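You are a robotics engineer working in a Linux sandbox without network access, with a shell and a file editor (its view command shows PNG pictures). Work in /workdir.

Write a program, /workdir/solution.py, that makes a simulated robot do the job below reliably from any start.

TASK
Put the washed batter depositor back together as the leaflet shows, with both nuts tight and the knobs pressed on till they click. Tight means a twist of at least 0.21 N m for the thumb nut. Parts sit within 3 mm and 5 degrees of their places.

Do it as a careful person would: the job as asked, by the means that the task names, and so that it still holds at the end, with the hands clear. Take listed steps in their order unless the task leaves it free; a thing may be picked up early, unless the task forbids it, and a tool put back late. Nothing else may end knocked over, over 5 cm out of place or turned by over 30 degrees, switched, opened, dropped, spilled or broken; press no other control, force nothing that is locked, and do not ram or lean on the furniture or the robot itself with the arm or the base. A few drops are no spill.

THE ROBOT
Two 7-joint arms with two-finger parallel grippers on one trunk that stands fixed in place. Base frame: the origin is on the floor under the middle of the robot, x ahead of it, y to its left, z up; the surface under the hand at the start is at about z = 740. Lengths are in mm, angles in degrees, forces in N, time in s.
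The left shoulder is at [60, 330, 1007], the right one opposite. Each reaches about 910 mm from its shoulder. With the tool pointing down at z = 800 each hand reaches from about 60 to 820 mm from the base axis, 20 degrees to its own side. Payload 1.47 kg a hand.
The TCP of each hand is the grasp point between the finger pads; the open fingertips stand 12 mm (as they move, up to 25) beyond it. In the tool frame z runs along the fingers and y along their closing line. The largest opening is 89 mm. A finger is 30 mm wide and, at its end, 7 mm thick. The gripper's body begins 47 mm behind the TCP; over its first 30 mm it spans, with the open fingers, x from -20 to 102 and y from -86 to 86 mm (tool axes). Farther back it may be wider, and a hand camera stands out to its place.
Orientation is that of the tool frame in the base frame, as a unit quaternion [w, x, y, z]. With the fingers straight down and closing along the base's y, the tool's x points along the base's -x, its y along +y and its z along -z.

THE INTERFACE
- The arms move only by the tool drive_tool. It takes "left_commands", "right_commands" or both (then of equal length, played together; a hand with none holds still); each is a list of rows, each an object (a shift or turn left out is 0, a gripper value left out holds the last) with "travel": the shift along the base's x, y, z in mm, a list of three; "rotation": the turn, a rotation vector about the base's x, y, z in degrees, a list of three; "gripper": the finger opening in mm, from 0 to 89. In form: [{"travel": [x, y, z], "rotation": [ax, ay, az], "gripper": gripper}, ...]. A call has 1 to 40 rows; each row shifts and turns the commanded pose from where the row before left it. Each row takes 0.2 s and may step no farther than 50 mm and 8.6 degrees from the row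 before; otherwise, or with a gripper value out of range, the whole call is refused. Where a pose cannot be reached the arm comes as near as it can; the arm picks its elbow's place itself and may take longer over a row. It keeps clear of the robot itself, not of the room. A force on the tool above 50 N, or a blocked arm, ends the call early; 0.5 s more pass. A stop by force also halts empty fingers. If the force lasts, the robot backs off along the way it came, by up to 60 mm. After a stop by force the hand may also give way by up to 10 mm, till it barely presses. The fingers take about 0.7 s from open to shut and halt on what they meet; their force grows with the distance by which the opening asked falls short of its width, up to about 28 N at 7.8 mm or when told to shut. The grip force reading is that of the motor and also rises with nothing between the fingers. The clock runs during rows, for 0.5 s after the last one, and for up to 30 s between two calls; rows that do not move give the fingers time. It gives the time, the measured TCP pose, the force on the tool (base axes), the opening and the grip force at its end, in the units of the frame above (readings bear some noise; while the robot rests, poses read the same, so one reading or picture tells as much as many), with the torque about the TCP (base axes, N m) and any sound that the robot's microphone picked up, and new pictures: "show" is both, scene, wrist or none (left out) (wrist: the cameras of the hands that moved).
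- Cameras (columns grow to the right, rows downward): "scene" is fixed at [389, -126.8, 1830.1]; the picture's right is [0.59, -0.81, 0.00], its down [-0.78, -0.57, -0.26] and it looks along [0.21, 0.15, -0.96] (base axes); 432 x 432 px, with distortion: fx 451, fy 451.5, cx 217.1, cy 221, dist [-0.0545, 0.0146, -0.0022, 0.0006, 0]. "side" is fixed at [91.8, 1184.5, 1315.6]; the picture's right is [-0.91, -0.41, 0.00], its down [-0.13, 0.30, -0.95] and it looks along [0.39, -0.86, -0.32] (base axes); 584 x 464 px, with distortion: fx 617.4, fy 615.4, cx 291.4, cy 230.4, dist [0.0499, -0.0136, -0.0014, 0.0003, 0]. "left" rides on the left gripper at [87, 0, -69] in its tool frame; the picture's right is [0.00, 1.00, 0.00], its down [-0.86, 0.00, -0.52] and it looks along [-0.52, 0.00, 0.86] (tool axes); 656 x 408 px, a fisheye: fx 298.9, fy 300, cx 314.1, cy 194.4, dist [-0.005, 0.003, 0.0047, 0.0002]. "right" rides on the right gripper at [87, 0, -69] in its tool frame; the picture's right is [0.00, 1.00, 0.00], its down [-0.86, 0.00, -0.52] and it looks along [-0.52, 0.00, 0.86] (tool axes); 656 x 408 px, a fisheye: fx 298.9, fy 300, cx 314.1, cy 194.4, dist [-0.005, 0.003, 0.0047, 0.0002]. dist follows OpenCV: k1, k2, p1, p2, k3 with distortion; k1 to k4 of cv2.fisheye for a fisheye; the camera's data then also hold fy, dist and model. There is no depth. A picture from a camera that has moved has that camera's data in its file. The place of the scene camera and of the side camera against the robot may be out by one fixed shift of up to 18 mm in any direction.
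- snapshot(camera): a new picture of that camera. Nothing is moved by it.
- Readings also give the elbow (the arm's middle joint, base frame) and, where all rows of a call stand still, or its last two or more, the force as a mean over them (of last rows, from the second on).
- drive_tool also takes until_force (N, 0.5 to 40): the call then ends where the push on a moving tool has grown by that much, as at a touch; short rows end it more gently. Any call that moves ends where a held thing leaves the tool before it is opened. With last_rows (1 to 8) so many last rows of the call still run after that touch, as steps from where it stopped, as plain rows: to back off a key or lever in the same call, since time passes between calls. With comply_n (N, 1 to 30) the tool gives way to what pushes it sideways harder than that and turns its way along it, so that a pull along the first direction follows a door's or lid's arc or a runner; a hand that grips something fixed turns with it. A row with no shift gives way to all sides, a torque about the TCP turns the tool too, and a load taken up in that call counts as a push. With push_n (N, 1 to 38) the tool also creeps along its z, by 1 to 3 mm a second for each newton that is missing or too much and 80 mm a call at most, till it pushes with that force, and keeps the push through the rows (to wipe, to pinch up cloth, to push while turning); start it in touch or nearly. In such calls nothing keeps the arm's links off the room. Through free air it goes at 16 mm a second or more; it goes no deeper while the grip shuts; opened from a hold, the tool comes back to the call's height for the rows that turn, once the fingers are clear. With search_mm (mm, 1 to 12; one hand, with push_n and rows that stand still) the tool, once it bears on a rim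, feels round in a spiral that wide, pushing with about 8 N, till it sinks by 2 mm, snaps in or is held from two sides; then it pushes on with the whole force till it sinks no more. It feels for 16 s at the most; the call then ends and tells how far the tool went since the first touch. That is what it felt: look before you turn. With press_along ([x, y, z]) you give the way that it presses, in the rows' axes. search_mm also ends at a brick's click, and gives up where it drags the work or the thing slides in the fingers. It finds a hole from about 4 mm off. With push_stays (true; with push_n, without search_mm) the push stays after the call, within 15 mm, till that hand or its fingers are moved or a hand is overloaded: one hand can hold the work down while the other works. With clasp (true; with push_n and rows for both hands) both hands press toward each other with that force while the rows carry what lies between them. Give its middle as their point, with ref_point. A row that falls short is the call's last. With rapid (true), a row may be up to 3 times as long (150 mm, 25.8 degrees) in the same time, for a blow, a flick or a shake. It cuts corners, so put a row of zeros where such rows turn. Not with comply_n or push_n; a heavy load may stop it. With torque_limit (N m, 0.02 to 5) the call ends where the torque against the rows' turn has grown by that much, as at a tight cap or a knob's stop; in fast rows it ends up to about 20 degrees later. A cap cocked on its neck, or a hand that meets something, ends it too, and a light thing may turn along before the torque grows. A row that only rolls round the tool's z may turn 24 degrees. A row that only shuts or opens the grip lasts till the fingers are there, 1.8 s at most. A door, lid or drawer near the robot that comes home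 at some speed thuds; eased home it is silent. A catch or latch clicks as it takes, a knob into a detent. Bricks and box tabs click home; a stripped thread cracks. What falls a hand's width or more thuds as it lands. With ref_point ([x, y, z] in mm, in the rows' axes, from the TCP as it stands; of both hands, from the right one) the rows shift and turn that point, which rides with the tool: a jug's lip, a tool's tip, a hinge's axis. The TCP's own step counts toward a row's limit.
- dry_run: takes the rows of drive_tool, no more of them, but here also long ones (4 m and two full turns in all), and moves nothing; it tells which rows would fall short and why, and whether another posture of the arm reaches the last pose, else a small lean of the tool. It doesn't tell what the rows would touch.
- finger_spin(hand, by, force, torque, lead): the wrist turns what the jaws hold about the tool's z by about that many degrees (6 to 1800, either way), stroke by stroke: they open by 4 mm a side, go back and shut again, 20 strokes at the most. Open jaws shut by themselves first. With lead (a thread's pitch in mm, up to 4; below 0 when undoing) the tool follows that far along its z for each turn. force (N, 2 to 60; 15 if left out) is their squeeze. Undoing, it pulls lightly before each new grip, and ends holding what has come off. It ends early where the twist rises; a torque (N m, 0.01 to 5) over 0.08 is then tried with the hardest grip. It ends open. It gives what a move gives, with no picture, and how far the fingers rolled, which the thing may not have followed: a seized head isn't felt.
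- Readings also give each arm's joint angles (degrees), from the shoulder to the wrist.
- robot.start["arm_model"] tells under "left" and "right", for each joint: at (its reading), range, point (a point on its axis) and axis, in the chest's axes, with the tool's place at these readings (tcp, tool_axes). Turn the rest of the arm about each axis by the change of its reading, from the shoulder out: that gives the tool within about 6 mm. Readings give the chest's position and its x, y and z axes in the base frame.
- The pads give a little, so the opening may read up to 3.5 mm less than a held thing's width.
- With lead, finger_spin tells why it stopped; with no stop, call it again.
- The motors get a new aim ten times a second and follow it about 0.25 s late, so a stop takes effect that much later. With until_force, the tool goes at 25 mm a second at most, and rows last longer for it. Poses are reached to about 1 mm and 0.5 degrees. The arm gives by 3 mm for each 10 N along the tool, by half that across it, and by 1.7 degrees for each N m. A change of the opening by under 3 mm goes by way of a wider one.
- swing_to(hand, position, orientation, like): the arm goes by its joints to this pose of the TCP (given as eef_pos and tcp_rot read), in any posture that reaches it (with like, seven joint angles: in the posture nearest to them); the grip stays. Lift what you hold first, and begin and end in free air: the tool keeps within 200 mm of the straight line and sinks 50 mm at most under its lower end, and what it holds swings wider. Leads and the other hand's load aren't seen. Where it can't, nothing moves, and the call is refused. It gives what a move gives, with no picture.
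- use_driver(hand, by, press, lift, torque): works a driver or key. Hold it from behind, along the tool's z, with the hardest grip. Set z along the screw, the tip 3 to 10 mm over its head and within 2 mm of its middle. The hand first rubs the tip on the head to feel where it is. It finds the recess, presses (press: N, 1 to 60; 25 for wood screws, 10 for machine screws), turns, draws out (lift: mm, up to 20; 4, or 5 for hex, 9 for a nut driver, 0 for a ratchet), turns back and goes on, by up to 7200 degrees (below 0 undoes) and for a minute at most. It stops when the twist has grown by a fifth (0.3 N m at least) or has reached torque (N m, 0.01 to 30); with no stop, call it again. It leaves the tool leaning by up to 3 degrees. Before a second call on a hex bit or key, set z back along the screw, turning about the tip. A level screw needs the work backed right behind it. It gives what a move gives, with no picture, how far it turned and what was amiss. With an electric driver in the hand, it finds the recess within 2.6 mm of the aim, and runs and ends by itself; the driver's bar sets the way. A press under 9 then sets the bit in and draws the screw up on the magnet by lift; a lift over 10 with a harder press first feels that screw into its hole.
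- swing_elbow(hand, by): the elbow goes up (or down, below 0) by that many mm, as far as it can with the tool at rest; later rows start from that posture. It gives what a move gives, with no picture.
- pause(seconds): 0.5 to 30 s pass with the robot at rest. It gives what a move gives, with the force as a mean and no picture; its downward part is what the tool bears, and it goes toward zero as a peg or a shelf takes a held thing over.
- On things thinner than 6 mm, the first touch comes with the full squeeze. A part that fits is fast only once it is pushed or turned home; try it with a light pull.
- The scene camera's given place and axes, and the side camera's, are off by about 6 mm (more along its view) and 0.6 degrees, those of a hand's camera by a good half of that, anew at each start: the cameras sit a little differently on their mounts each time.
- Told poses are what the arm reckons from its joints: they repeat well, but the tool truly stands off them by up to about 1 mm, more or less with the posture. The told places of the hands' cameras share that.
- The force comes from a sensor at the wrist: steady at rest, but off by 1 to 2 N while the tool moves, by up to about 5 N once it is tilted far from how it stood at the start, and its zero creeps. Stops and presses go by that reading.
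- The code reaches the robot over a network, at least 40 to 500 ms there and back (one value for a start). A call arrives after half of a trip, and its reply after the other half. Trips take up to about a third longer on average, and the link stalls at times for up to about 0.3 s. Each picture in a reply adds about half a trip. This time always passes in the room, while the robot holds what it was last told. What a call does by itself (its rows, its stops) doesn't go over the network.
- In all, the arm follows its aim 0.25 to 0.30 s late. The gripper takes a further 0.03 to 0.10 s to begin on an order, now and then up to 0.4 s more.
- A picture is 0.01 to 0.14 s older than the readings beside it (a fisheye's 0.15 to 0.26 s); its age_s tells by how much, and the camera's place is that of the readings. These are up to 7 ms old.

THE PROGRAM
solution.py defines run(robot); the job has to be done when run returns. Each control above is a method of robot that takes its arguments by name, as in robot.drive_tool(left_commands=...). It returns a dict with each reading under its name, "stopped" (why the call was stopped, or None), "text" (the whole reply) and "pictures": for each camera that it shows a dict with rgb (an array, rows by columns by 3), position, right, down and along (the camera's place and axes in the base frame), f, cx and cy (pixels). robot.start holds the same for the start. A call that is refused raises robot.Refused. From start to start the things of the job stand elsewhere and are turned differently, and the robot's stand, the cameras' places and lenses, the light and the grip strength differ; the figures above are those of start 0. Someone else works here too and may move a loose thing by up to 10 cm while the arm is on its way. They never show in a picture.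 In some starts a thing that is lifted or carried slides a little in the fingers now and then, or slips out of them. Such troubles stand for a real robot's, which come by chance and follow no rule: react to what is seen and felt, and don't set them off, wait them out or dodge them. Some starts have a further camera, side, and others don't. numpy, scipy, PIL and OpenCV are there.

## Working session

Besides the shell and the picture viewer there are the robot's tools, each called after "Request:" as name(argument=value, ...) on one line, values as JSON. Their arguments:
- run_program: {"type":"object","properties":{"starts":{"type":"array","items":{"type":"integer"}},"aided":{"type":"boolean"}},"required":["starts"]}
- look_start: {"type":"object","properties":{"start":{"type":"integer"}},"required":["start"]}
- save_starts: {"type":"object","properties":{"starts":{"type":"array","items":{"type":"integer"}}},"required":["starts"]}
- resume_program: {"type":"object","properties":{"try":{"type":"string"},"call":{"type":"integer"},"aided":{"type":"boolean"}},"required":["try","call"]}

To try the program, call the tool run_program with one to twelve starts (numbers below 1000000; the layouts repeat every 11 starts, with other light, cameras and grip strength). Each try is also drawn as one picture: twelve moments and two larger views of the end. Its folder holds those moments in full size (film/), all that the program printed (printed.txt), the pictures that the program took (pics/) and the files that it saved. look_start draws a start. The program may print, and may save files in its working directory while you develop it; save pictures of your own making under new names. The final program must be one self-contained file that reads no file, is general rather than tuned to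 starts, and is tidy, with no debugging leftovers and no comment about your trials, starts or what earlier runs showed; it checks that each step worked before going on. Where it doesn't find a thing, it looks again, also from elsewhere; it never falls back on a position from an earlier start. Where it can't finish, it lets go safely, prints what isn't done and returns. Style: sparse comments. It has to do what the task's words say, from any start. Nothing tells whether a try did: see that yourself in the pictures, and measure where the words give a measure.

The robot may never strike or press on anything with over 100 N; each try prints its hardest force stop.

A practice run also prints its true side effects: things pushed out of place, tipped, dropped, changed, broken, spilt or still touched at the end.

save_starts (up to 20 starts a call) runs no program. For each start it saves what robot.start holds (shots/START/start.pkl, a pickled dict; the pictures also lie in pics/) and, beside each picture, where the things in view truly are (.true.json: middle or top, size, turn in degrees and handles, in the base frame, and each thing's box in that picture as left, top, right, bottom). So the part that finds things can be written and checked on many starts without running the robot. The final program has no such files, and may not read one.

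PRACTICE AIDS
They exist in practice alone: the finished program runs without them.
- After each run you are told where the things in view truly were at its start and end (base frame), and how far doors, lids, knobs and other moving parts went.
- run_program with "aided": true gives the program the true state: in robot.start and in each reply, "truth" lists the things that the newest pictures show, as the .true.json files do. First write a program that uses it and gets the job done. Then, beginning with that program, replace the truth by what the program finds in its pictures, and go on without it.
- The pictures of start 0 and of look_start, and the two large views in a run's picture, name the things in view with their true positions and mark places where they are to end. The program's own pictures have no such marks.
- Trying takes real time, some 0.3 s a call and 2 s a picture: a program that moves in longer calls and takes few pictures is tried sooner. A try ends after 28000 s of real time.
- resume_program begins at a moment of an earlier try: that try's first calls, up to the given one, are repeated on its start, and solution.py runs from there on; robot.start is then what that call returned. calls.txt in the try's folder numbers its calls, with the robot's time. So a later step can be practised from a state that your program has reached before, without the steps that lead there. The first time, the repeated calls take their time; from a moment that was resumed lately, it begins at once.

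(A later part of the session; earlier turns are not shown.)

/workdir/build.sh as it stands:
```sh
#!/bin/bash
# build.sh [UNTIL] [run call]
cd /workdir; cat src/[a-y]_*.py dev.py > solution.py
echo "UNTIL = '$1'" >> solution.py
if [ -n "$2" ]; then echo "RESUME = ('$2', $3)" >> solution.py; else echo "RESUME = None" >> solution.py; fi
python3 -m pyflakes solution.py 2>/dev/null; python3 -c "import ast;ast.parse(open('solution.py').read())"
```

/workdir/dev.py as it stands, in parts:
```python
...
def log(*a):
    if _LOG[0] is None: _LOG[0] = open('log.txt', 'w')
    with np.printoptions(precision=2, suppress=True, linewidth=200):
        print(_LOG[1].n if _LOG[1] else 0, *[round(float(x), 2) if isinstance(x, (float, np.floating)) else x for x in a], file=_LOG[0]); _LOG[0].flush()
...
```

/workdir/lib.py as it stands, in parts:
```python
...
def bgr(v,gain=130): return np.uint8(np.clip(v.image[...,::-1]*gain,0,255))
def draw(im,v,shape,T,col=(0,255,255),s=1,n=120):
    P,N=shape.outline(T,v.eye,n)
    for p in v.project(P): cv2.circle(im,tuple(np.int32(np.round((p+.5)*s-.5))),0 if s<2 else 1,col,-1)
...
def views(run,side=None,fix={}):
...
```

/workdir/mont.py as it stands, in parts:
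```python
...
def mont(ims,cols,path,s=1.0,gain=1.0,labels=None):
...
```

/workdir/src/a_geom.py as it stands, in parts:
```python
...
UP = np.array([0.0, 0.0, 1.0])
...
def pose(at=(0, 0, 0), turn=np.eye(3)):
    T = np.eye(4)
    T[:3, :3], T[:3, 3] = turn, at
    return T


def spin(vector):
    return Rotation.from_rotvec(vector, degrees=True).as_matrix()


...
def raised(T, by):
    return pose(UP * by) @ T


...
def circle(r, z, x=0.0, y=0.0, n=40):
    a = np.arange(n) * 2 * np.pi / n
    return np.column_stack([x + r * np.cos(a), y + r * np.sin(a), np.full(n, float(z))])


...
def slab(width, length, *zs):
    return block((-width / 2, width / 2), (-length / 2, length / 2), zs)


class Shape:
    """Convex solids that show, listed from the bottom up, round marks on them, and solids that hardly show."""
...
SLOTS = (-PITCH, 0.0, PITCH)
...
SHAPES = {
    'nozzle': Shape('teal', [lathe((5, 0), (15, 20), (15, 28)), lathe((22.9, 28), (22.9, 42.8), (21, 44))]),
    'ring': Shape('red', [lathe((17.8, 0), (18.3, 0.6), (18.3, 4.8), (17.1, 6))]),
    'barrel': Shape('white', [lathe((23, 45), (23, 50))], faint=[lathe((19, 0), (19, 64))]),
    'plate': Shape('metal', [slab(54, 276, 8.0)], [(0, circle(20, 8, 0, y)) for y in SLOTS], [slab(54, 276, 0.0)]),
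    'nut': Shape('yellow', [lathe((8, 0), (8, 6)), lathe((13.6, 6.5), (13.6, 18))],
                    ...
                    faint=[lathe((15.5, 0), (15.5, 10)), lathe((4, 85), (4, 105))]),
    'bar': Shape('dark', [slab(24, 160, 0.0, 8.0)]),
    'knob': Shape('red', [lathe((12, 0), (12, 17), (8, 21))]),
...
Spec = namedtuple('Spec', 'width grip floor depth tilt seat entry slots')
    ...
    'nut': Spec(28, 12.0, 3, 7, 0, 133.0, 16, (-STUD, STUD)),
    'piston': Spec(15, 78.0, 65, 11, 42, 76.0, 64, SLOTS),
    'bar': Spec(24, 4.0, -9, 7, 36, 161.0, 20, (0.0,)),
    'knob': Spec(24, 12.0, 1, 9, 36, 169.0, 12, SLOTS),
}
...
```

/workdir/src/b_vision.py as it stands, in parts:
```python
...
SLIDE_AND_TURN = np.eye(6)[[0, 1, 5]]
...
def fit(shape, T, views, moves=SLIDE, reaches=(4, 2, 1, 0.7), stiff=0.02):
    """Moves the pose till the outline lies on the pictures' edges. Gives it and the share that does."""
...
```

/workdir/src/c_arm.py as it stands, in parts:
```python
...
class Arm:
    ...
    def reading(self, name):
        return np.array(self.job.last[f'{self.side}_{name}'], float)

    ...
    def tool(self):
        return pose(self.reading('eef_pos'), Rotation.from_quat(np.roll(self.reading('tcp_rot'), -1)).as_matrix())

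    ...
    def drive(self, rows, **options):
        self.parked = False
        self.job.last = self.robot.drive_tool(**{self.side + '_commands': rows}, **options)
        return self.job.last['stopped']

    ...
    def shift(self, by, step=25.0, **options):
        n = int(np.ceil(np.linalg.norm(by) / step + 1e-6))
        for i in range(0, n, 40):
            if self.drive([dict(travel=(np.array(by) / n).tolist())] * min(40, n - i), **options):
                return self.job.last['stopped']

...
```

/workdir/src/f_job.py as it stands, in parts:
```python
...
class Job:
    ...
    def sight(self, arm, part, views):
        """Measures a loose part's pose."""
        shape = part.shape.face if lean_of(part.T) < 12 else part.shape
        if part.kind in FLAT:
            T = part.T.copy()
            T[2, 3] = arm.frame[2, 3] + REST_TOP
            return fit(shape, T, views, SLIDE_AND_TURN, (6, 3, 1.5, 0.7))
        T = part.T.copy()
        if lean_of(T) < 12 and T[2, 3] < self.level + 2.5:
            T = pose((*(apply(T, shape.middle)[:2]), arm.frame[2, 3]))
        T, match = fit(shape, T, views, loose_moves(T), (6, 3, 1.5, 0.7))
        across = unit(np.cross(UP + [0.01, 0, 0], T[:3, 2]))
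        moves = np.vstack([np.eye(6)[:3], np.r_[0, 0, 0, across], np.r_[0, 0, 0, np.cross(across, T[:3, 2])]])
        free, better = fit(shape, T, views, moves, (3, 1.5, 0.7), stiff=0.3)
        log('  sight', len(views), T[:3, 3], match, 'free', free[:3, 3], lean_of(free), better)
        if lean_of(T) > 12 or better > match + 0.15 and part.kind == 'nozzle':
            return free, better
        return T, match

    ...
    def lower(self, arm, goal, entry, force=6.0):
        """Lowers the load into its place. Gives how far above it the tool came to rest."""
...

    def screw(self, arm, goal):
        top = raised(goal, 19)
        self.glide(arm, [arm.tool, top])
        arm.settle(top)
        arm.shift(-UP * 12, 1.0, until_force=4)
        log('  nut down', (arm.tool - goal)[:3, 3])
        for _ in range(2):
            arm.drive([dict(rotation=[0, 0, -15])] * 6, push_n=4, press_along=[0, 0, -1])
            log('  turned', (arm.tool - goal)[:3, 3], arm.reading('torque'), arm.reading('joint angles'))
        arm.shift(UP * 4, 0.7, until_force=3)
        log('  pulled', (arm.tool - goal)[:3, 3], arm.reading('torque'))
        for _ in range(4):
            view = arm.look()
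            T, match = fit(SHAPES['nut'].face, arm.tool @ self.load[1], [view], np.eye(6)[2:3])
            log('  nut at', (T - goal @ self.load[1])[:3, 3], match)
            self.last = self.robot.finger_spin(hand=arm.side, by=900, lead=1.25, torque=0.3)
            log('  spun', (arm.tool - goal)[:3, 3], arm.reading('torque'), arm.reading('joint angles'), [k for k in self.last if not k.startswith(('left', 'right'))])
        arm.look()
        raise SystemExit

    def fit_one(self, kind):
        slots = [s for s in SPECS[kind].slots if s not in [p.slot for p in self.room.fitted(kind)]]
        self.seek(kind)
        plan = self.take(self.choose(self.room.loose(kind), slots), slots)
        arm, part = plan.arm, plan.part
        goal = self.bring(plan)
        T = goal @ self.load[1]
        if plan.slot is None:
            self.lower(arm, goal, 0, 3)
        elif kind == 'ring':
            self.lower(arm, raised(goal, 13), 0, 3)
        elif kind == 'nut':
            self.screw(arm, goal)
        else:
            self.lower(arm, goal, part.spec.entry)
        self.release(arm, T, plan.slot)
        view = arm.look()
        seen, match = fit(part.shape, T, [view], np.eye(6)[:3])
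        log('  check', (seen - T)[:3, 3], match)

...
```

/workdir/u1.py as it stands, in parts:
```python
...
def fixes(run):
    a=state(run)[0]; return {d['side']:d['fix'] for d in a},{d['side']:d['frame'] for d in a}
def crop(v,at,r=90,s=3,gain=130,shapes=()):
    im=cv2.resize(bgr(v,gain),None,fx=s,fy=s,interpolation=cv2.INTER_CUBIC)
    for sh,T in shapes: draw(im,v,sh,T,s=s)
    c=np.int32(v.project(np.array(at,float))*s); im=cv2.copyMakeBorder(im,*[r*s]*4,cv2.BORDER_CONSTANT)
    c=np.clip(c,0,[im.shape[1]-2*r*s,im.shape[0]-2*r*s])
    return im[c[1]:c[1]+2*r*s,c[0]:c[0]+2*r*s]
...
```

View /workdir/v/a.png

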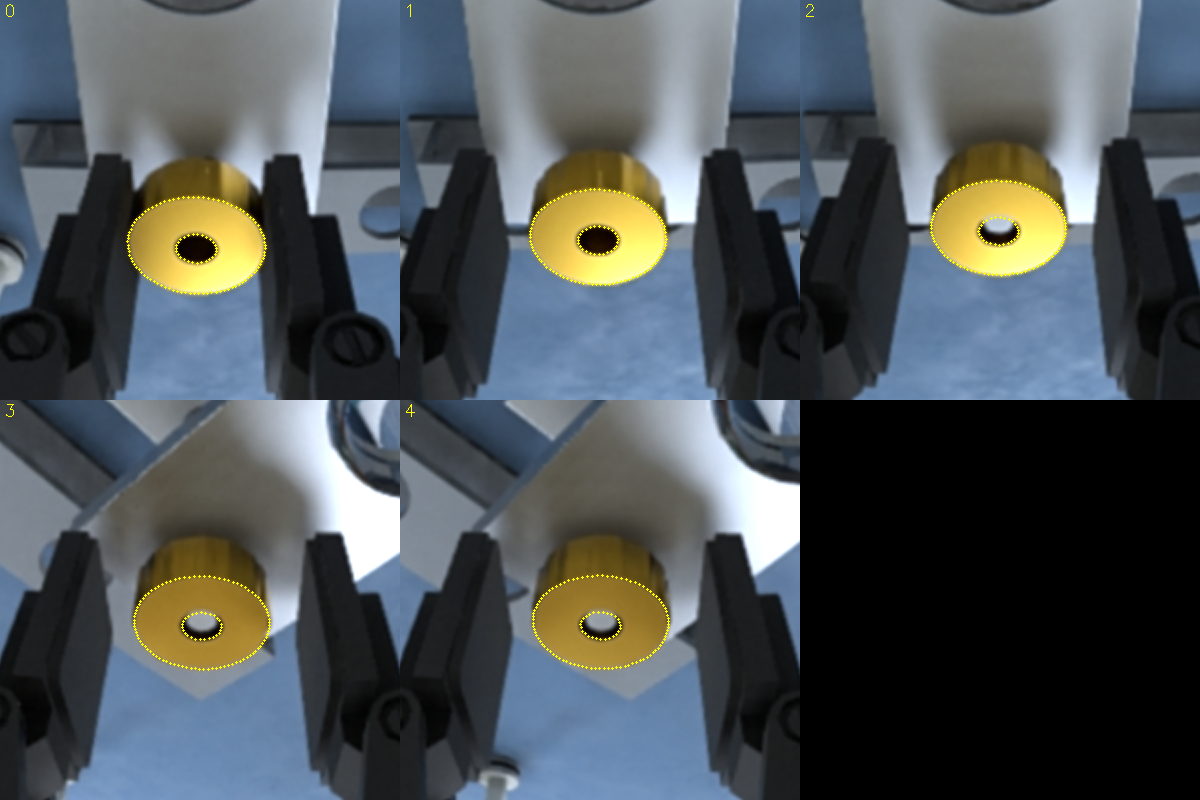

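```bash
cd /workdir && python3 - <<'E'
p='src/f_job.py'; s=open(p).read()
a=s.index("    def screw("); b=s.index("    def fit_one")
s=s[:a]+"""    def screw(self, arm, goal):
        self.lower(arm, raised(goal, 8), 9, 4)
        arm.drive([dict(rotation=[0, 0, -15])] * 12, push_n=4, press_along=[0, 0, -1])
        log('  turned', (arm.tool - goal)[:3, 3], arm.reading('torque'), arm.reading('joint angles'))
        arm.shift(UP * 4, 0.7, until_force=3)
        log('  pulled', (arm.tool - goal)[:3, 3], arm.reading('torque'))
        for _ in range(6):
            self.last = self.robot.finger_spin(hand=arm.side, by=1800, lead=1.25, torque=0.3)
            log('  spun', (arm.tool - goal)[:3, 3], self.last['stopped'])
            if self.last['stopped']:
                break

"""+s[b:]
s=s.replace("""        else:
            self.lower(arm, goal, part.spec.entry)
""","""        elif kind == 'knob':
            self.lower(arm, goal, part.spec.entry + 6)
            for force in (10, 20, 30):
                arm.shift(-UP * 15, 1.0, until_force=force)
                log('  pressed', (arm.tool - goal)[:3, 3], arm.reading('wrist_force'))
                if 'click' in self.last['text']:
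                    break
        else:
            self.lower(arm, goal, part.spec.entry)
""")
s=s.replace("fit(part.shape, T, [view], np.eye(6)[:3])","fit(part.shape.face, T, [view], np.eye(6)[:3])")
open(p,'w').write(s)
E
./build.sh none 011_start2 344
```

```text
(no output)
```

Request:
resume_program(try="011_start2", call=344)

```text
start 2: the program ran to its end; ended at 1275 s after 178 calls; force stops 0; side effects: none; picture: runs/014_start2/film.png
truly, at the start (base frame, mm): nozzle middle [753.0, 189.0, 762.0], turned 102.0 degrees; seal ring middle [378.0, 209.0, 743.0], turned -127.0 degrees; barrel middle [698.0, 383.0, 772.0], turned -135.0 degrees; piston middle [549.0, 554.0, 792.0], turned 26.0 degrees; nozzle middle [783.0, 89.0, 762.0], turned -153.0 degrees; seal ring middle [498.0, -107.0, 743.0], turned 9.0 degrees; barrel middle [547.0, 385.0, 772.0], turned -9.0 degrees; piston middle [530.0, 485.0, 792.0], turned -10.0 degrees; nozzle middle [663.0, 471.0, 762.0], turned 110.0 degrees; seal ring middle [580.0, -43.0, 743.0], turned -78.0 degrees; barrel middle [564.0, 197.0, 772.0], turned 93.0 degrees; piston middle [805.0, 357.0, 792.0], turned 85.0 degrees; clamp plate middle [678.0, -192.0, 760.0], turned 0.0 degrees; push bar middle [661.0, -259.0, 760.0], turned 3.0 degrees; knob middle [603.0, 102.0, 750.0], turned 70.0 degrees; knob middle [538.0, -301.0, 750.0], turned 52.0 degrees
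truly, at the end (base frame, mm): nozzle middle [677.0, 132.0, 800.0], turned 132.0 degrees; barrel middle [678.0, 71.0, 847.0], turned -150.0 degrees; piston middle [678.0, 71.0, 867.0], turned 86.0 degrees; nozzle middle [678.0, 8.0, 800.0], turned 147.0 degrees; barrel middle [678.0, 8.0, 847.0], turned 42.0 degrees; piston middle [677.0, 132.0, 867.0], turned -137.0 degrees; nozzle middle [678.0, 70.0, 800.0], turned 73.0 degrees; barrel middle [677.0, 133.0, 847.0], turned 85.0 degrees; piston middle [678.0, 8.0, 867.0], turned 17.0 degrees; clamp plate middle [677.0, 71.0, 869.0], turned 90.0 degrees; push bar middle [661.0, -259.0, 760.0], turned 3.0 degrees; knob middle [603.0, 102.0, 750.0], turned 70.0 degrees; knob middle [538.0, -301.0, 750.0], turned 52.0 degrees; knob middle [656.0, -116.0, 750.0], turned 64.0 degrees; thumb nut middle [678.0, -52.0, 882.0], turned 32.0 degrees; thumb nut middle [678.0, 192.0, 882.0], turned -132.0 degrees
Traceback (most recent call last):
  File "solution.py", line 1361, in run
    job.assemble()
    ~~~~~~~~~~~~^^
  File "solution.py", line 1274, in assemble
    self.fit_one(kind)
    ~~~~~~~~~~~~^^^^^^
  File "solution.py", line 1245, in fit_one
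    plan = self.take(self.choose(self.room.loose(kind), slots), slots)
  File "solution.py", line 1148, in take
    raise Trouble('it is not where it was')
<run_path>.Trouble: it is not where it was
```

```bash
cd /workdir && ./L 014 120
```

```text
344 CHECKPOINT nut 0 651.5
344 plan nut [532.73  67.77 748.82] 0.0 left 0.96 [0. 0.] 39 122.0 [90.  0.]
348   sight 1 [531.65  68.01 740.04] 1.0 free [531.15  68.12 739.03] 0.28 1.0
348 plan nut [531.65  68.01 749.04] 0.0 left 0.46 [0. 0.] 39 122.0 [90.  0.]
351   sight 2 [531.94  67.72 740.04] 0.97 free [530.83  67.84 738.68] 0.76 1.0
356   grip nut 27.7 27.1 [0.9 0.4 0.3]
356   in hand [ 0.13  0.13 -0.27] 0.18 1.0
360   in hand [ 0.14  0.04 -0.29] -0.3 0.79
367   lowered [ 0.78 -0.69  0.42] [1.  0.2 0.6]
368   turned [ 0.98 -2.39  7.72] [-0.18  0.07  0.01] [ -0.8  36.2  18.9  77.6 -11.5  67.9 -70.9]
369   pulled [ 0.98 -2.29  7.72] [-0.11  0.1  -0.02]
370   spun [ 1.18 -1.69  3.32] None
371   spun [ 0.38 -1.59  1.62] None
372   spun [ 0.68 -1.39  1.12] the twist at the wrist rose to the torque asked for
375   check [ 0.38  0.03 -0.7 ] 0.86
375 CHECKPOINT nut 1 850.8
375 plan nut [569.5  -99.95 748.82] 0.0 right 1.89 [0. 0.] 39 -122.0 [127.5   0. ]
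379   sight 1 [568.83 -99.59 739.61] 1.0 free [568.32 -99.48 738.62] 0.37 1.0
379 plan nut [568.83 -99.59 748.61] 0.0 right 1.24 [-7.5  0. ] 39 -122.0 [127.5   0. ]
383   sight 2 [568.72 -99.89 739.61] 1.0 free [568.55 -99.91 739.39] 0.14 1.0
389   grip nut 27.2 27.8 [ 0.1 -0.3  0.9]
389   in hand [ 0.17 -0.07 -0.33] 0.06 1.0
394   in hand [-0.09  0.01  0.23] 0.15 0.8
401   lowered [ 0.99 -0.74 -0.43] [ 3.2 -2.1 -0.8]
402   turned [ 0.89 -0.64  6.87] [0.04 0.11 0.04] [ 40.5  51.  -31.6  56.4  24.1  78.3  66.6]
403   pulled [ 0.89 -0.64  6.87] [0.04 0.06 0.  ]
404   spun [ 0.89 -1.14  3.47] None
405   spun [ 0.69 -0.94  0.67] None
406   spun [ 0.39 -0.64  0.07] the twist at the wrist rose to the torque asked for
409   check [ 0.48 -0.43  0.25] 0.76
409 CHECKPOINT piston 0 1053.7
409 plan piston [525.98 491.67 787.32] 0.0 left 0.72 [0. 0.] 26 62.0 [-127.5    0. ]
413   sight 1 [528.43 485.64 740.04] 0.88 free [528.   485.58 739.52] 0.85 0.92
413 plan piston [528.43 485.64 787.54] 0.0 left 0.22 [0. 0.] 26 62.0 [-127.5    0. ]
416   sight 2 [528.31 485.57 740.04] 0.88 free [527.77 485.6  739.38] 1.06 0.92
423   grip piston 14.8 24.5 [ 0.9  0.6 -0.3]
423   in hand [-1.05  0.28 -0.03] -0.25 0.58
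428   in hand [ 1.87  0.01 -0.5 ] -0.54 0.57
436   lowered [ 0.41 -0.18 -1.06] [0.8 0.7 0.4]
439   check [-4.12 -4.71  1.32] 0.37
439 CHECKPOINT piston 1 1116.0
439 plan piston [547.34 555.65 787.54] 0.0 left 0.78 [-82.5   6. ] 26 0.0 [-22.5   6. ]
444   sight 1 [548.3  555.32 740.04] 0.91 free [548.4  555.6  740.19] 1.11 0.92
444 plan piston [548.3  555.32 787.54] 0.0 left 0.46 [-82.5   6. ] 26 0.0 [-22.5   6. ]
447   sight 2 [548.29 555.43 740.04] 0.87 free [548.47 555.74 740.24] 1.27 0.92
455   grip piston 14.8 22.9 [ 1.2  0.8 -0.3]
455   in hand [-0.64  0.16 -0.46] 0.03 0.57
460   in hand [ 1.07 -0.29 -0.23] -0.32 0.49
468   lowered [ 0.25 -0.46 -0.65] [1.  0.3 0.4]
471   check [ 2.04 -0.91  8.19] 0.36
471 CHECKPOINT piston 2 1179.9
471 plan piston [804.92 357.32 787.32] 0.0 left 1.39 [-7.5 18. ] 26 -62.0 [-75.  18.]
476   sight 1 [803.23 357.31 740.04] 0.9 free [803.14 357.4  740.59] 0.65 0.91
476 plan piston [803.23 357.31 787.54] 0.0 left 1.2 [-7.5 18. ] 26 -62.0 [-75.  18.]
479   sight 2 [803.49 357.39 740.04] 0.88 free [803.35 357.45 740.68] 0.91 0.9
490   grip piston 14.8 22.6 [1.1 0.1 0.1]
490   in hand [ 0.1   0.01 -0.02] -0.36 0.41
496   in hand [ 0.2  -0.03 -0.48] 0.36 0.29
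504   lowered [ 0.85 -0.34 -1.09] [1.7 0.1 0.4]
507   check [ 0.93 -2.79  3.63] 0.5
507 CHECKPOINT bar 0 1246.5
507 flat []
507 flat [(np.float64(0.94), array([ 623.92, -260.01,  759.82]), np.float64(93.1)), (np.float64(0.72), array([ 622.03, -254.76,  759.82]), np.float64(103.6)), (np.float64(0.68), array([ 622.05, -254.9
507 flat []
507 flat [(np.float64(0.97), array([ 633.45, -259.22,  759.82]), np.float64(93.4)), (np.float64(0.74), array([ 634.28, -256.37,  759.82]), np.float64(101.5)), (np.float64(0.7), array([ 633.69, -257.41
507 flat [(np.float64(1.41), array([ 660.22, -257.58,  759.82]), np.float64(93.0)), (np.float64(1.34), array([ 660.22, -257.58,  759.82]), np.float64(93.0)), (np.float64(1.16), array([ 660.23, -257.57
507 plan bar [ 660.22 -257.58  759.82] 0.0 right 14.22 [ 2.96 24.  ] 30 0.0 [90.04 24.  ]
512 TROUBLE it is not where it was
514 CHECKPOINT bar 0 1262.2
514 plan bar [ 660.22 -257.58  759.82] 0.0 right 14.05 [ 2.96 24.  ] 30 0.0 [90.04 24.  ]
517 TROUBLE it is not where it was
519 CHECKPOINT bar 0 1269.8
519 plan bar [ 660.22 -257.58  759.82] 0.0 right 14.05 [ 2.96 24.  ] 30 0.0 [90.04 24.  ]
522 TROUBLE it is not where it was
522 Traceback (most recent call last):
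  File "solution.py", line 1361, in run
    job.assemble()
    ~~~~~~~~~~~~^^
  File "solution.py", line 1274, in assemble
    self.fit_one(kind)
    ~~~~~~~~~~~~^^^^^^
  File "solution.py", line 1245, in fit_one
    plan = self.take(self.choose(self.room.loose(kind), slots), slots)
  File "solution.py", line 1148, in take
    raise Trouble('it is not where it was')
<run_path>.Trouble: it is not where it was

522 cpu 14.37
```

```bash
cd /workdir && cat > u6.py <<'E'
from u1 import *
run='014_start2'; fx,F=fixes(run); V={v.call+344:v for v in views(run,None,fx)}
P=SHAPES['piston']; a=pose((528.31,485.57,740.04)); B=SHAPES['bar']; b=pose((660.22,-257.58,755.6),spin(UP*93))
ims=[crop(V[413],a[:3,3]+UP*60,105,2,130,[(P,a)]),crop(V[416],a[:3,3]+UP*60,105,2,130,[(P,a)]),crop(V[423],a[:3,3]+UP*60,105,2,130,[(P,a)])]
s=F['left']@pose((0,62,75)); ims.append(crop(V[428],V[428].tool[:3,3]-UP*40,105,2,130)); ims.append(crop(V[439],s[:3,3]+UP*70,105,2,130,[(P,s)]))
s=F['left']@pose((0,-62,75)); ims.append(crop(V[507],s[:3,3]+UP*70,105,2,130,[(P,s)]))
mont(ims,3,'v/a.png')
im=cv2.resize(bgr(V[512]),None,fx=2,fy=2); draw(im,V[512],B,b,s=2); cv2.imwrite('v/b.png',im)
E
python3 u6.py
```

```text
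(no output)
```

View /workdir/v/a.png

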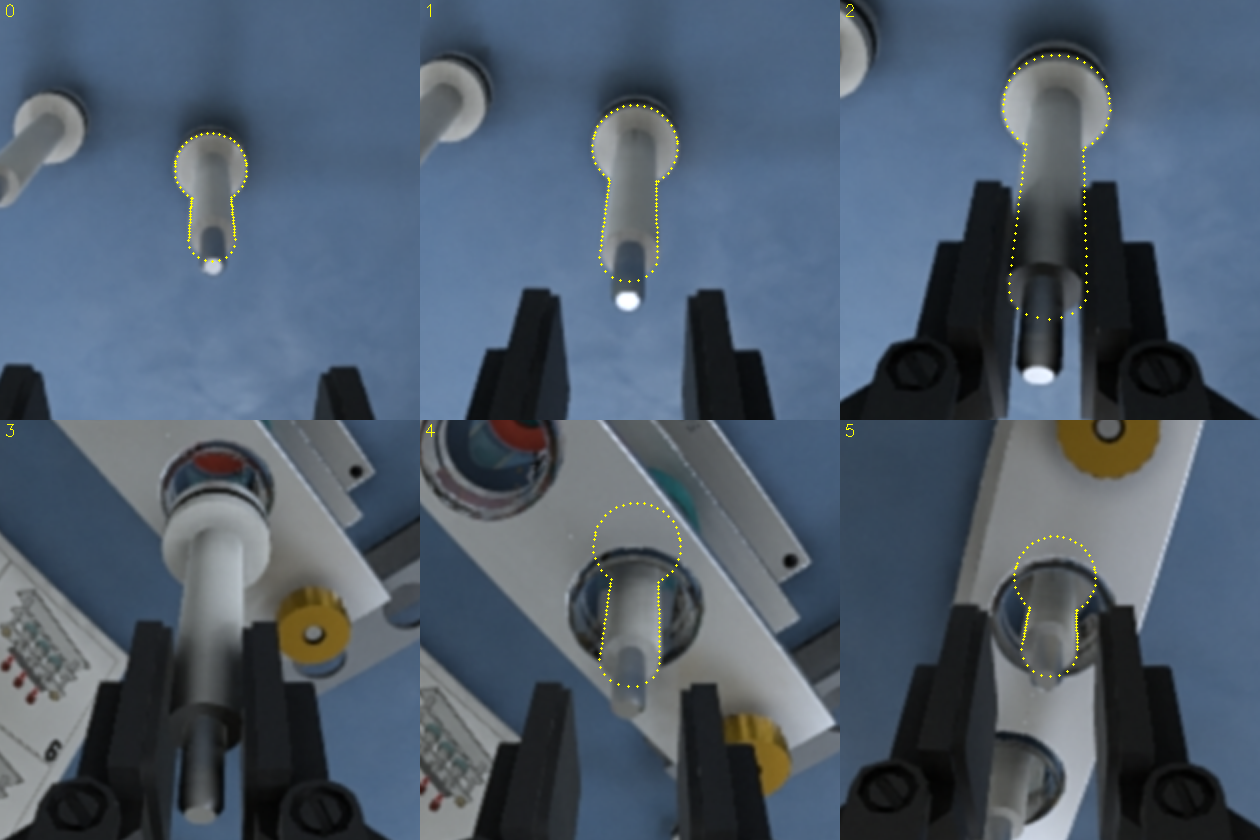

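View /workdir/v/b.png

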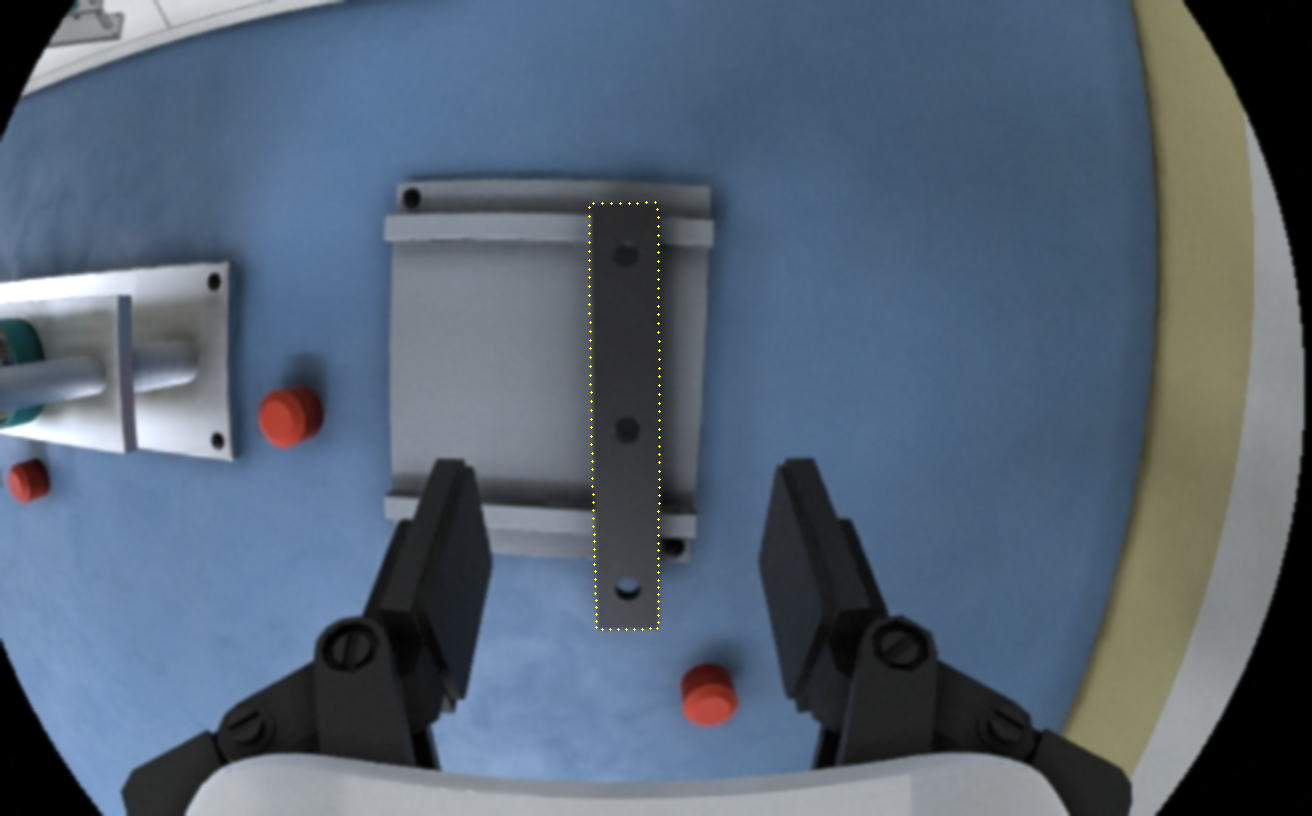

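```bash
cd /workdir && python3 - <<'E'
p='src/a_geom.py'; s=open(p).read()
s=s.replace("""Shape('dark', [slab(24, 160, 0.0, 8.0)]),""","""Shape('dark', [slab(24, 160, 0.0, 8.0)],
                 face=Shape(None, [slab(24, 160, 0.0, 8.0)], [(0, circle(4.5, 8, 0, y)) for y in SLOTS])),""")
s=s.replace("Spec(15, 78.0, 65, 11, 42, 76.0, 64, SLOTS)","Spec(15, 78.0, 65, 11, 42, 75.0, 64, SLOTS)")
s=s.replace("Spec(24, 4.0, -9, 7, 36, 161.0, 20, (0.0,))","Spec(24, 4.0, -9, 7, 36, 160.0, 20, (0.0,))")
s=s.replace("Spec(24, 12.0, 1, 9, 36, 169.0, 12, SLOTS)","Spec(24, 12.0, 1, 9, 36, 168.0, 12, SLOTS)")
open(p,'w').write(s)
p='src/f_job.py'; s=open(p).read()
s=s.replace("""            return fit(shape, T, views, SLIDE_AND_TURN, (6, 3, 1.5, 0.7))""","""            T, match = fit(shape, T, views, SLIDE_AND_TURN, (6, 3, 1.5, 0.7))
            log('  sight', len(views), T[:3, 3], match)
            return T, match""")
open(p,'w').write(s)
E
./build.sh none 014_start2 507
```

```text
(no output)
```

Request:
resume_program(try="014_start2", call=507)

```text
start 2: the program ran to its end; ended at 1562 s after 157 calls; force stops 0; side effects: none; picture: runs/015_start2/film.png
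truly, at the start (base frame, mm): nozzle middle [753.0, 189.0, 762.0], turned 102.0 degrees; seal ring middle [378.0, 209.0, 743.0], turned -127.0 degrees; barrel middle [698.0, 383.0, 772.0], turned -135.0 degrees; piston middle [549.0, 554.0, 792.0], turned 26.0 degrees; nozzle middle [783.0, 89.0, 762.0], turned -153.0 degrees; seal ring middle [498.0, -107.0, 743.0], turned 9.0 degrees; barrel middle [547.0, 385.0, 772.0], turned -9.0 degrees; piston middle [530.0, 485.0, 792.0], turned -10.0 degrees; nozzle middle [663.0, 471.0, 762.0], turned 110.0 degrees; seal ring middle [580.0, -43.0, 743.0], turned -78.0 degrees; barrel middle [564.0, 197.0, 772.0], turned 93.0 degrees; piston middle [805.0, 357.0, 792.0], turned 85.0 degrees; clamp plate middle [678.0, -192.0, 760.0], turned 0.0 degrees; push bar middle [661.0, -259.0, 760.0], turned 3.0 degrees; knob middle [603.0, 102.0, 750.0], turned 70.0 degrees; knob middle [538.0, -301.0, 750.0], turned 52.0 degrees
truly, at the end (base frame, mm): nozzle middle [678.0, 132.0, 800.0], turned 132.0 degrees; barrel middle [678.0, 71.0, 847.0], turned -151.0 degrees; piston middle [678.0, 71.0, 867.0], turned 86.0 degrees; nozzle middle [678.0, 9.0, 800.0], turned 147.0 degrees; barrel middle [678.0, 9.0, 847.0], turned 41.0 degrees; piston middle [679.0, 133.0, 867.0], turned -138.0 degrees; nozzle middle [678.0, 71.0, 800.0], turned 73.0 degrees; barrel middle [678.0, 133.0, 847.0], turned 85.0 degrees; piston middle [678.0, 9.0, 867.0], turned 15.0 degrees; clamp plate middle [677.0, 71.0, 869.0], turned 90.0 degrees; push bar middle [678.0, 71.0, 904.0], turned 90.0 degrees; knob middle [679.0, 133.0, 918.0], turned -111.0 degrees; knob middle [678.0, 9.0, 918.0], turned -11.0 degrees; knob middle [678.0, 71.0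, 919.0], turned -65.0 degrees; thumb nut middle [678.0, -52.0, 882.0], turned 32.0 degrees; thumb nut middle [678.0, 192.0, 882.0], turned -132.0 degrees
```

```bash
cd /workdir && ./L 015 120 | grep -v flat; grep -h "heard" runs/015_start2/log.txt | cut -c1-100,250-700
```

```text
507 CHECKPOINT bar 0 1246.5
507 plan bar [ 660.22 -257.58  759.82] 0.0 right 14.2 [ 2.96 24.  ] 30 0.0 [90.04 24.  ]
512   sight 1 [ 660.34 -258.22  755.61] 0.78
512 plan bar [ 660.34 -258.22  759.61] 0.0 right 13.53 [ 2.76 24.  ] 30 0.0 [90.04 24.  ]
515   sight 2 [ 660.3  -258.36  755.61] 0.77
523   grip bar 24.1 24.8 [0.3 0.1 1.1]
523   in hand [ 0.37  0.13 -0.35] -0.95 0.71
529   in hand [-0.37  0.04  0.11] 0.53 0.81
536   lowered [ 0.34  0.53 -0.33] [-0.3 -0.4  5.8]
539   check [0.19 0.12 0.06] 0.79
539 CHECKPOINT knob 0 1305.4
539 plan knob [ 537.31 -300.45  750.32] 0.0 right 1.13 [90. 12.] 35 -62.0 [30. 12.]
544   sight 1 [ 537.28 -300.08  739.61] 0.87 free [ 537.15 -300.99  737.47] 0.9 0.94
544 plan knob [ 537.28 -300.08  750.11] 0.0 right 1.04 [90. 12.] 35 -62.0 [30. 12.]
547   sight 2 [ 537.11 -300.07  739.61] 0.91 free [ 536.98 -300.73  738.7 ] 2.01 0.96
557   grip knob 23.5 27.5 [0.4 0.3 0.9]
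557   in hand [-0.91 -0.03  1.15] -0.36 0.88
562   in hand [-0.05  0.09 -0.11] 0.28 0.98
569   lowered [ 0.72 -0.7  -0.3 ] [0.7 0.  1.5]
570   pressed [ 0.02  0.2  -0.4 ] [0.8 0.2 1.3]
571   pressed [ 1.22  0.8  -0.5 ] [-1.3 -0.9 15.9]
572   pressed [ 3.02  1.6  -3.2 ] [-2.3 -1.8 27.3]
575   check [ 0.53  0.99 -0.66] 0.94
575 CHECKPOINT knob 1 1379.7
575 plan knob [ 655.53 -115.52  750.11] 0.0 right 9.87 [127.5  24. ] 30 0.0 [ 0. 24.]
580   sight 1 [ 655.57 -115.26  739.61] 0.96 free [ 655.73 -115.71  738.59] 1.77 0.97
580 plan knob [ 655.57 -115.26  750.11] 0.0 right 9.23 [127.5  24. ] 30 0.0 [ 0. 24.]
583   sight 2 [ 655.73 -115.48  739.61] 0.89 free [ 655.74 -115.7   740.01] 2.37 0.94
587   grip knob 24.1 23.0 [0.8 0.2 1. ]
587   in hand [-0.94 -0.13  0.11] -0.46 0.76
592   in hand [ 0.    0.16 -0.18] 0.2 0.95
599   lowered [-0.24  0.2  -1.02] [1.5 0.2 5.3]
600   pressed [ 0.56 -0.1  -1.02] [1.2 0.3 1.8]
601   pressed [ 1.06  0.4  -1.12] [-1.2 -1.3 15.7]
602   pressed [ 2.36  1.2  -3.62] [-1.8 -2.3 26.9]
605   check [ 0.13  0.81 -0.81] 0.89
605 CHECKPOINT knob 2 1447.8
605 plan knob [602.09 102.49 750.32] 0.0 right 9.93 [ 0. 42.] 35 None [-52.5  42. ]
610   sight 1 [602.48 101.94 739.61] 1.0 free [602.44 101.96 739.28] 0.06 1.0
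610 plan knob [602.48 101.94 750.11] 0.0 right 9.8 [ 0. 42.] 35 None [-52.5  42. ]
613   sight 2 [602.55 102.01 739.61] 1.0 free [602.46 102.23 738.93] 0.74 1.0
618   grip knob 23.5 27.4 [0.9 0.  1.5]
618   in hand [-0.26 -0.02  0.25] 0.03 0.83
622   in hand [-0.41 -0.02  0.33] -0.02 0.91
629   lowered [-0.44 -0.12 -0.31] [ 1.1 -0.4  1.6]
632   check [-0.58  0.45  0.38] 1.0
632 CHECKPOINT knob 2 1494.5
632 plan knob [515.14  -0.18 750.11] 0.0 left 0.7 [0. 0.] 35 62.0 [-127.5    0. ]
638   sight 1 [514.32   0.32 740.04] 0.98 free [513.25   0.46 737.97] 0.66 1.0
638 plan knob [514.32   0.32 750.54] 0.0 left 0.2 [0. 0.] 35 62.0 [-127.5    0. ]
641   sight 2 [514.28   0.32 740.04] 0.95 free [513.35   0.41 738.91] 1.94 1.0
646   grip knob 23.5 22.6 [1.  0.4 0. ]
646   in hand [-0.54 -0.02  0.68] -0.35 0.35
651   in hand [ 0.23  0.01 -0.22] -0.14 0.96
658   lowered [0.89 0.06 0.41] [0.1 0.  5.6]
659   pressed [ 1.29 -0.04  0.31] [ 1.  -0.2  1. ]
660   pressed [ 1.39 -0.34  0.41] [-2.1  1.4 17.3]
661   pressed [ 3.09 -0.14 -1.79] [-5.6  2.  32.7]
664   check [ 1.42  0.34 -0.56] 0.94
664 cpu 22.39
569     drive r 18 {'until_force': 6.0} [682.1, 10.8, 938.0] F [0.7, 0.0, 1.5] w 23.5 27.1 E -197 sthe tool got ['heard: snap', "stopped in row 18 (right hand): the force on the tool changed by as much as was asked; the commanded pose now lies on the row's line, as far along as the tool got"]
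599     drive r 18 {'until_force': 6.0} [677.9, 71.0, 938.8] F [1.5, 0.2, 5.3] w 24.1 23.1 E -156  [
658     drive l 18 {'until_force': 6.0} [677.8, 133.0, 935.2] F [0.1, 0.0, 5.6] w 23.5 27.4 E 265  [
```

```bash
cd /workdir && ./C 015 568 570; ./C 015 599 599; ./C 015 658 658; ./C 015 535 538;  ./C 014 435 436; ./C 014 467 468; ./C 014 503 504; ./C 011 339 342
```

```text
568     drive r 2  [681.4, 11.5, 958.8] F [0.5, 0.2, 0.8] w 23.5 27.2 E -199  
569     drive r 18 {'until_force': 6.0} [682.1, 10.8, 938.0] F [0.7, 0.0, 1.5] w 23.5 27.1 E -197 stopped in row 18 (right hand): TOUCH ['heard: snap', "stopped in row 18 (right hand): TOUCH"]
569   lowered [ 0.72 -0.7  -0.3 ] [0.7 0.  1.5]
570     drive r 16 {'until_force': 10} [681.4, 11.7, 937.9] F [0.8, 0.2, 1.3] w 23.5 27.4 E -198 stopped in row 11 (right hand): TOUCH 
570   pressed [ 0.02  0.2  -0.4 ] [0.8 0.2 1.3]
599     drive r 18 {'until_force': 6.0} [677.9, 71.0, 938.8] F [1.5, 0.2, 5.3] w 24.1 23.1 E -156  ['heard: snap']
599   lowered [-0.24  0.2  -1.02] [1.5 0.2 5.3]
658     drive l 18 {'until_force': 6.0} [677.8, 133.0, 935.2] F [0.1, 0.0, 5.6] w 23.5 27.4 E 265  ['heard: snap']
658   lowered [0.89 0.06 0.41] [0.1 0.  5.6]
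535     drive r 2  [676.2, 62.7, 944.0] F [0.5, 0.2, 0.6] w 24.1 24.9 E -208  
536     drive r 19 {'until_force': 6.0} [677.0, 62.6, 920.4] F [-0.3, -0.4, 5.8] w 24.1 24.8 E -207  
536   lowered [ 0.34  0.53 -0.33] [-0.3 -0.4  5.8]
537     drive r 1  [676.8, 62.5, 920.2] F [0.2, 0.1, 1.1] w 30.5 0.0 E -208  
538     drive r 4  [676.7, 61.6, 960.6] F [0.5, 0.5, 1.0] w 30.5 0.1 E -212  
435     drive l 40 {'until_force': 6.0} [677.0, 132.8, 915.1] F [0.8, 0.5, -0.6] w 14.8 24.1 E 287  
436     drive l 9 {'until_force': 6.0} [677.2, 132.6, 906.9] F [0.8, 0.7, 0.4] w 14.8 24.5 E 287 stopped in row 9 (left hand): TOUCH 
436   lowered [ 0.41 -0.18 -1.06] [0.8 0.7 0.4]
467     drive l 40 {'until_force': 6.0} [678.2, 69.9, 916.2] F [1.1, 0.4, -0.6] w 14.8 22.2 E 258  
468     drive l 9 {'until_force': 6.0} [678.5, 69.5, 908.2] F [1.0, 0.3, 0.4] w 14.8 22.6 E 259 stopped in row 9 (left hand): TOUCH 
468   lowered [ 0.25 -0.46 -0.65] [1.  0.3 0.4]
503     drive l 40 {'until_force': 6.0} [678.4, 4.9, 916.5] F [1.3, 0.6, -0.8] w 14.8 22.8 E 219  
504     drive l 9 {'until_force': 6.0} [678.5, 4.8, 908.9] F [1.7, 0.1, 0.4] w 14.8 23.3 E 219 stopped in row 9 (left hand): TOUCH 
504   lowered [ 0.85 -0.34 -1.09] [1.7 0.1 0.4]
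339     drive r 2  [676.4, 64.8, 909.9] F [-0.3, -0.5, -2.0] w 54.0 21.9 E -230  
340     drive r 21 {'until_force': 6.0} [676.5, 65.2, 908.0] F [-0.5, -0.6, -1.2] w 54.0 22.5 E -230 stopped in row 6 (right hand): TOUCH 
340   lowered [-0.16  0.98 23.17] [-0.5 -0.6 -1.2]
341     drive r 1 {'push_n': 10, 'search_mm': 4, 'press_along': [0, 0, -1]} [676.5, 64.2, 883.4] F [0.1, -1.1, 0.5] w 54.0 22.2 E -229 stopped in row 1 (right hand): it sank and bears again, or is held from two sides; the commanded pose is now the measured one ['the right tool went since the first touch: [0.0, -0.8, -24.3]', 'st
341   searched [-0.16 -0.02 -1.43] [ 0.1 -1.1  0.5]
342     drive r 1  [676.5, 64.2, 883.4] F [-0.4, -0.2, 0.5] w 60.8 0.1 E -229  
```

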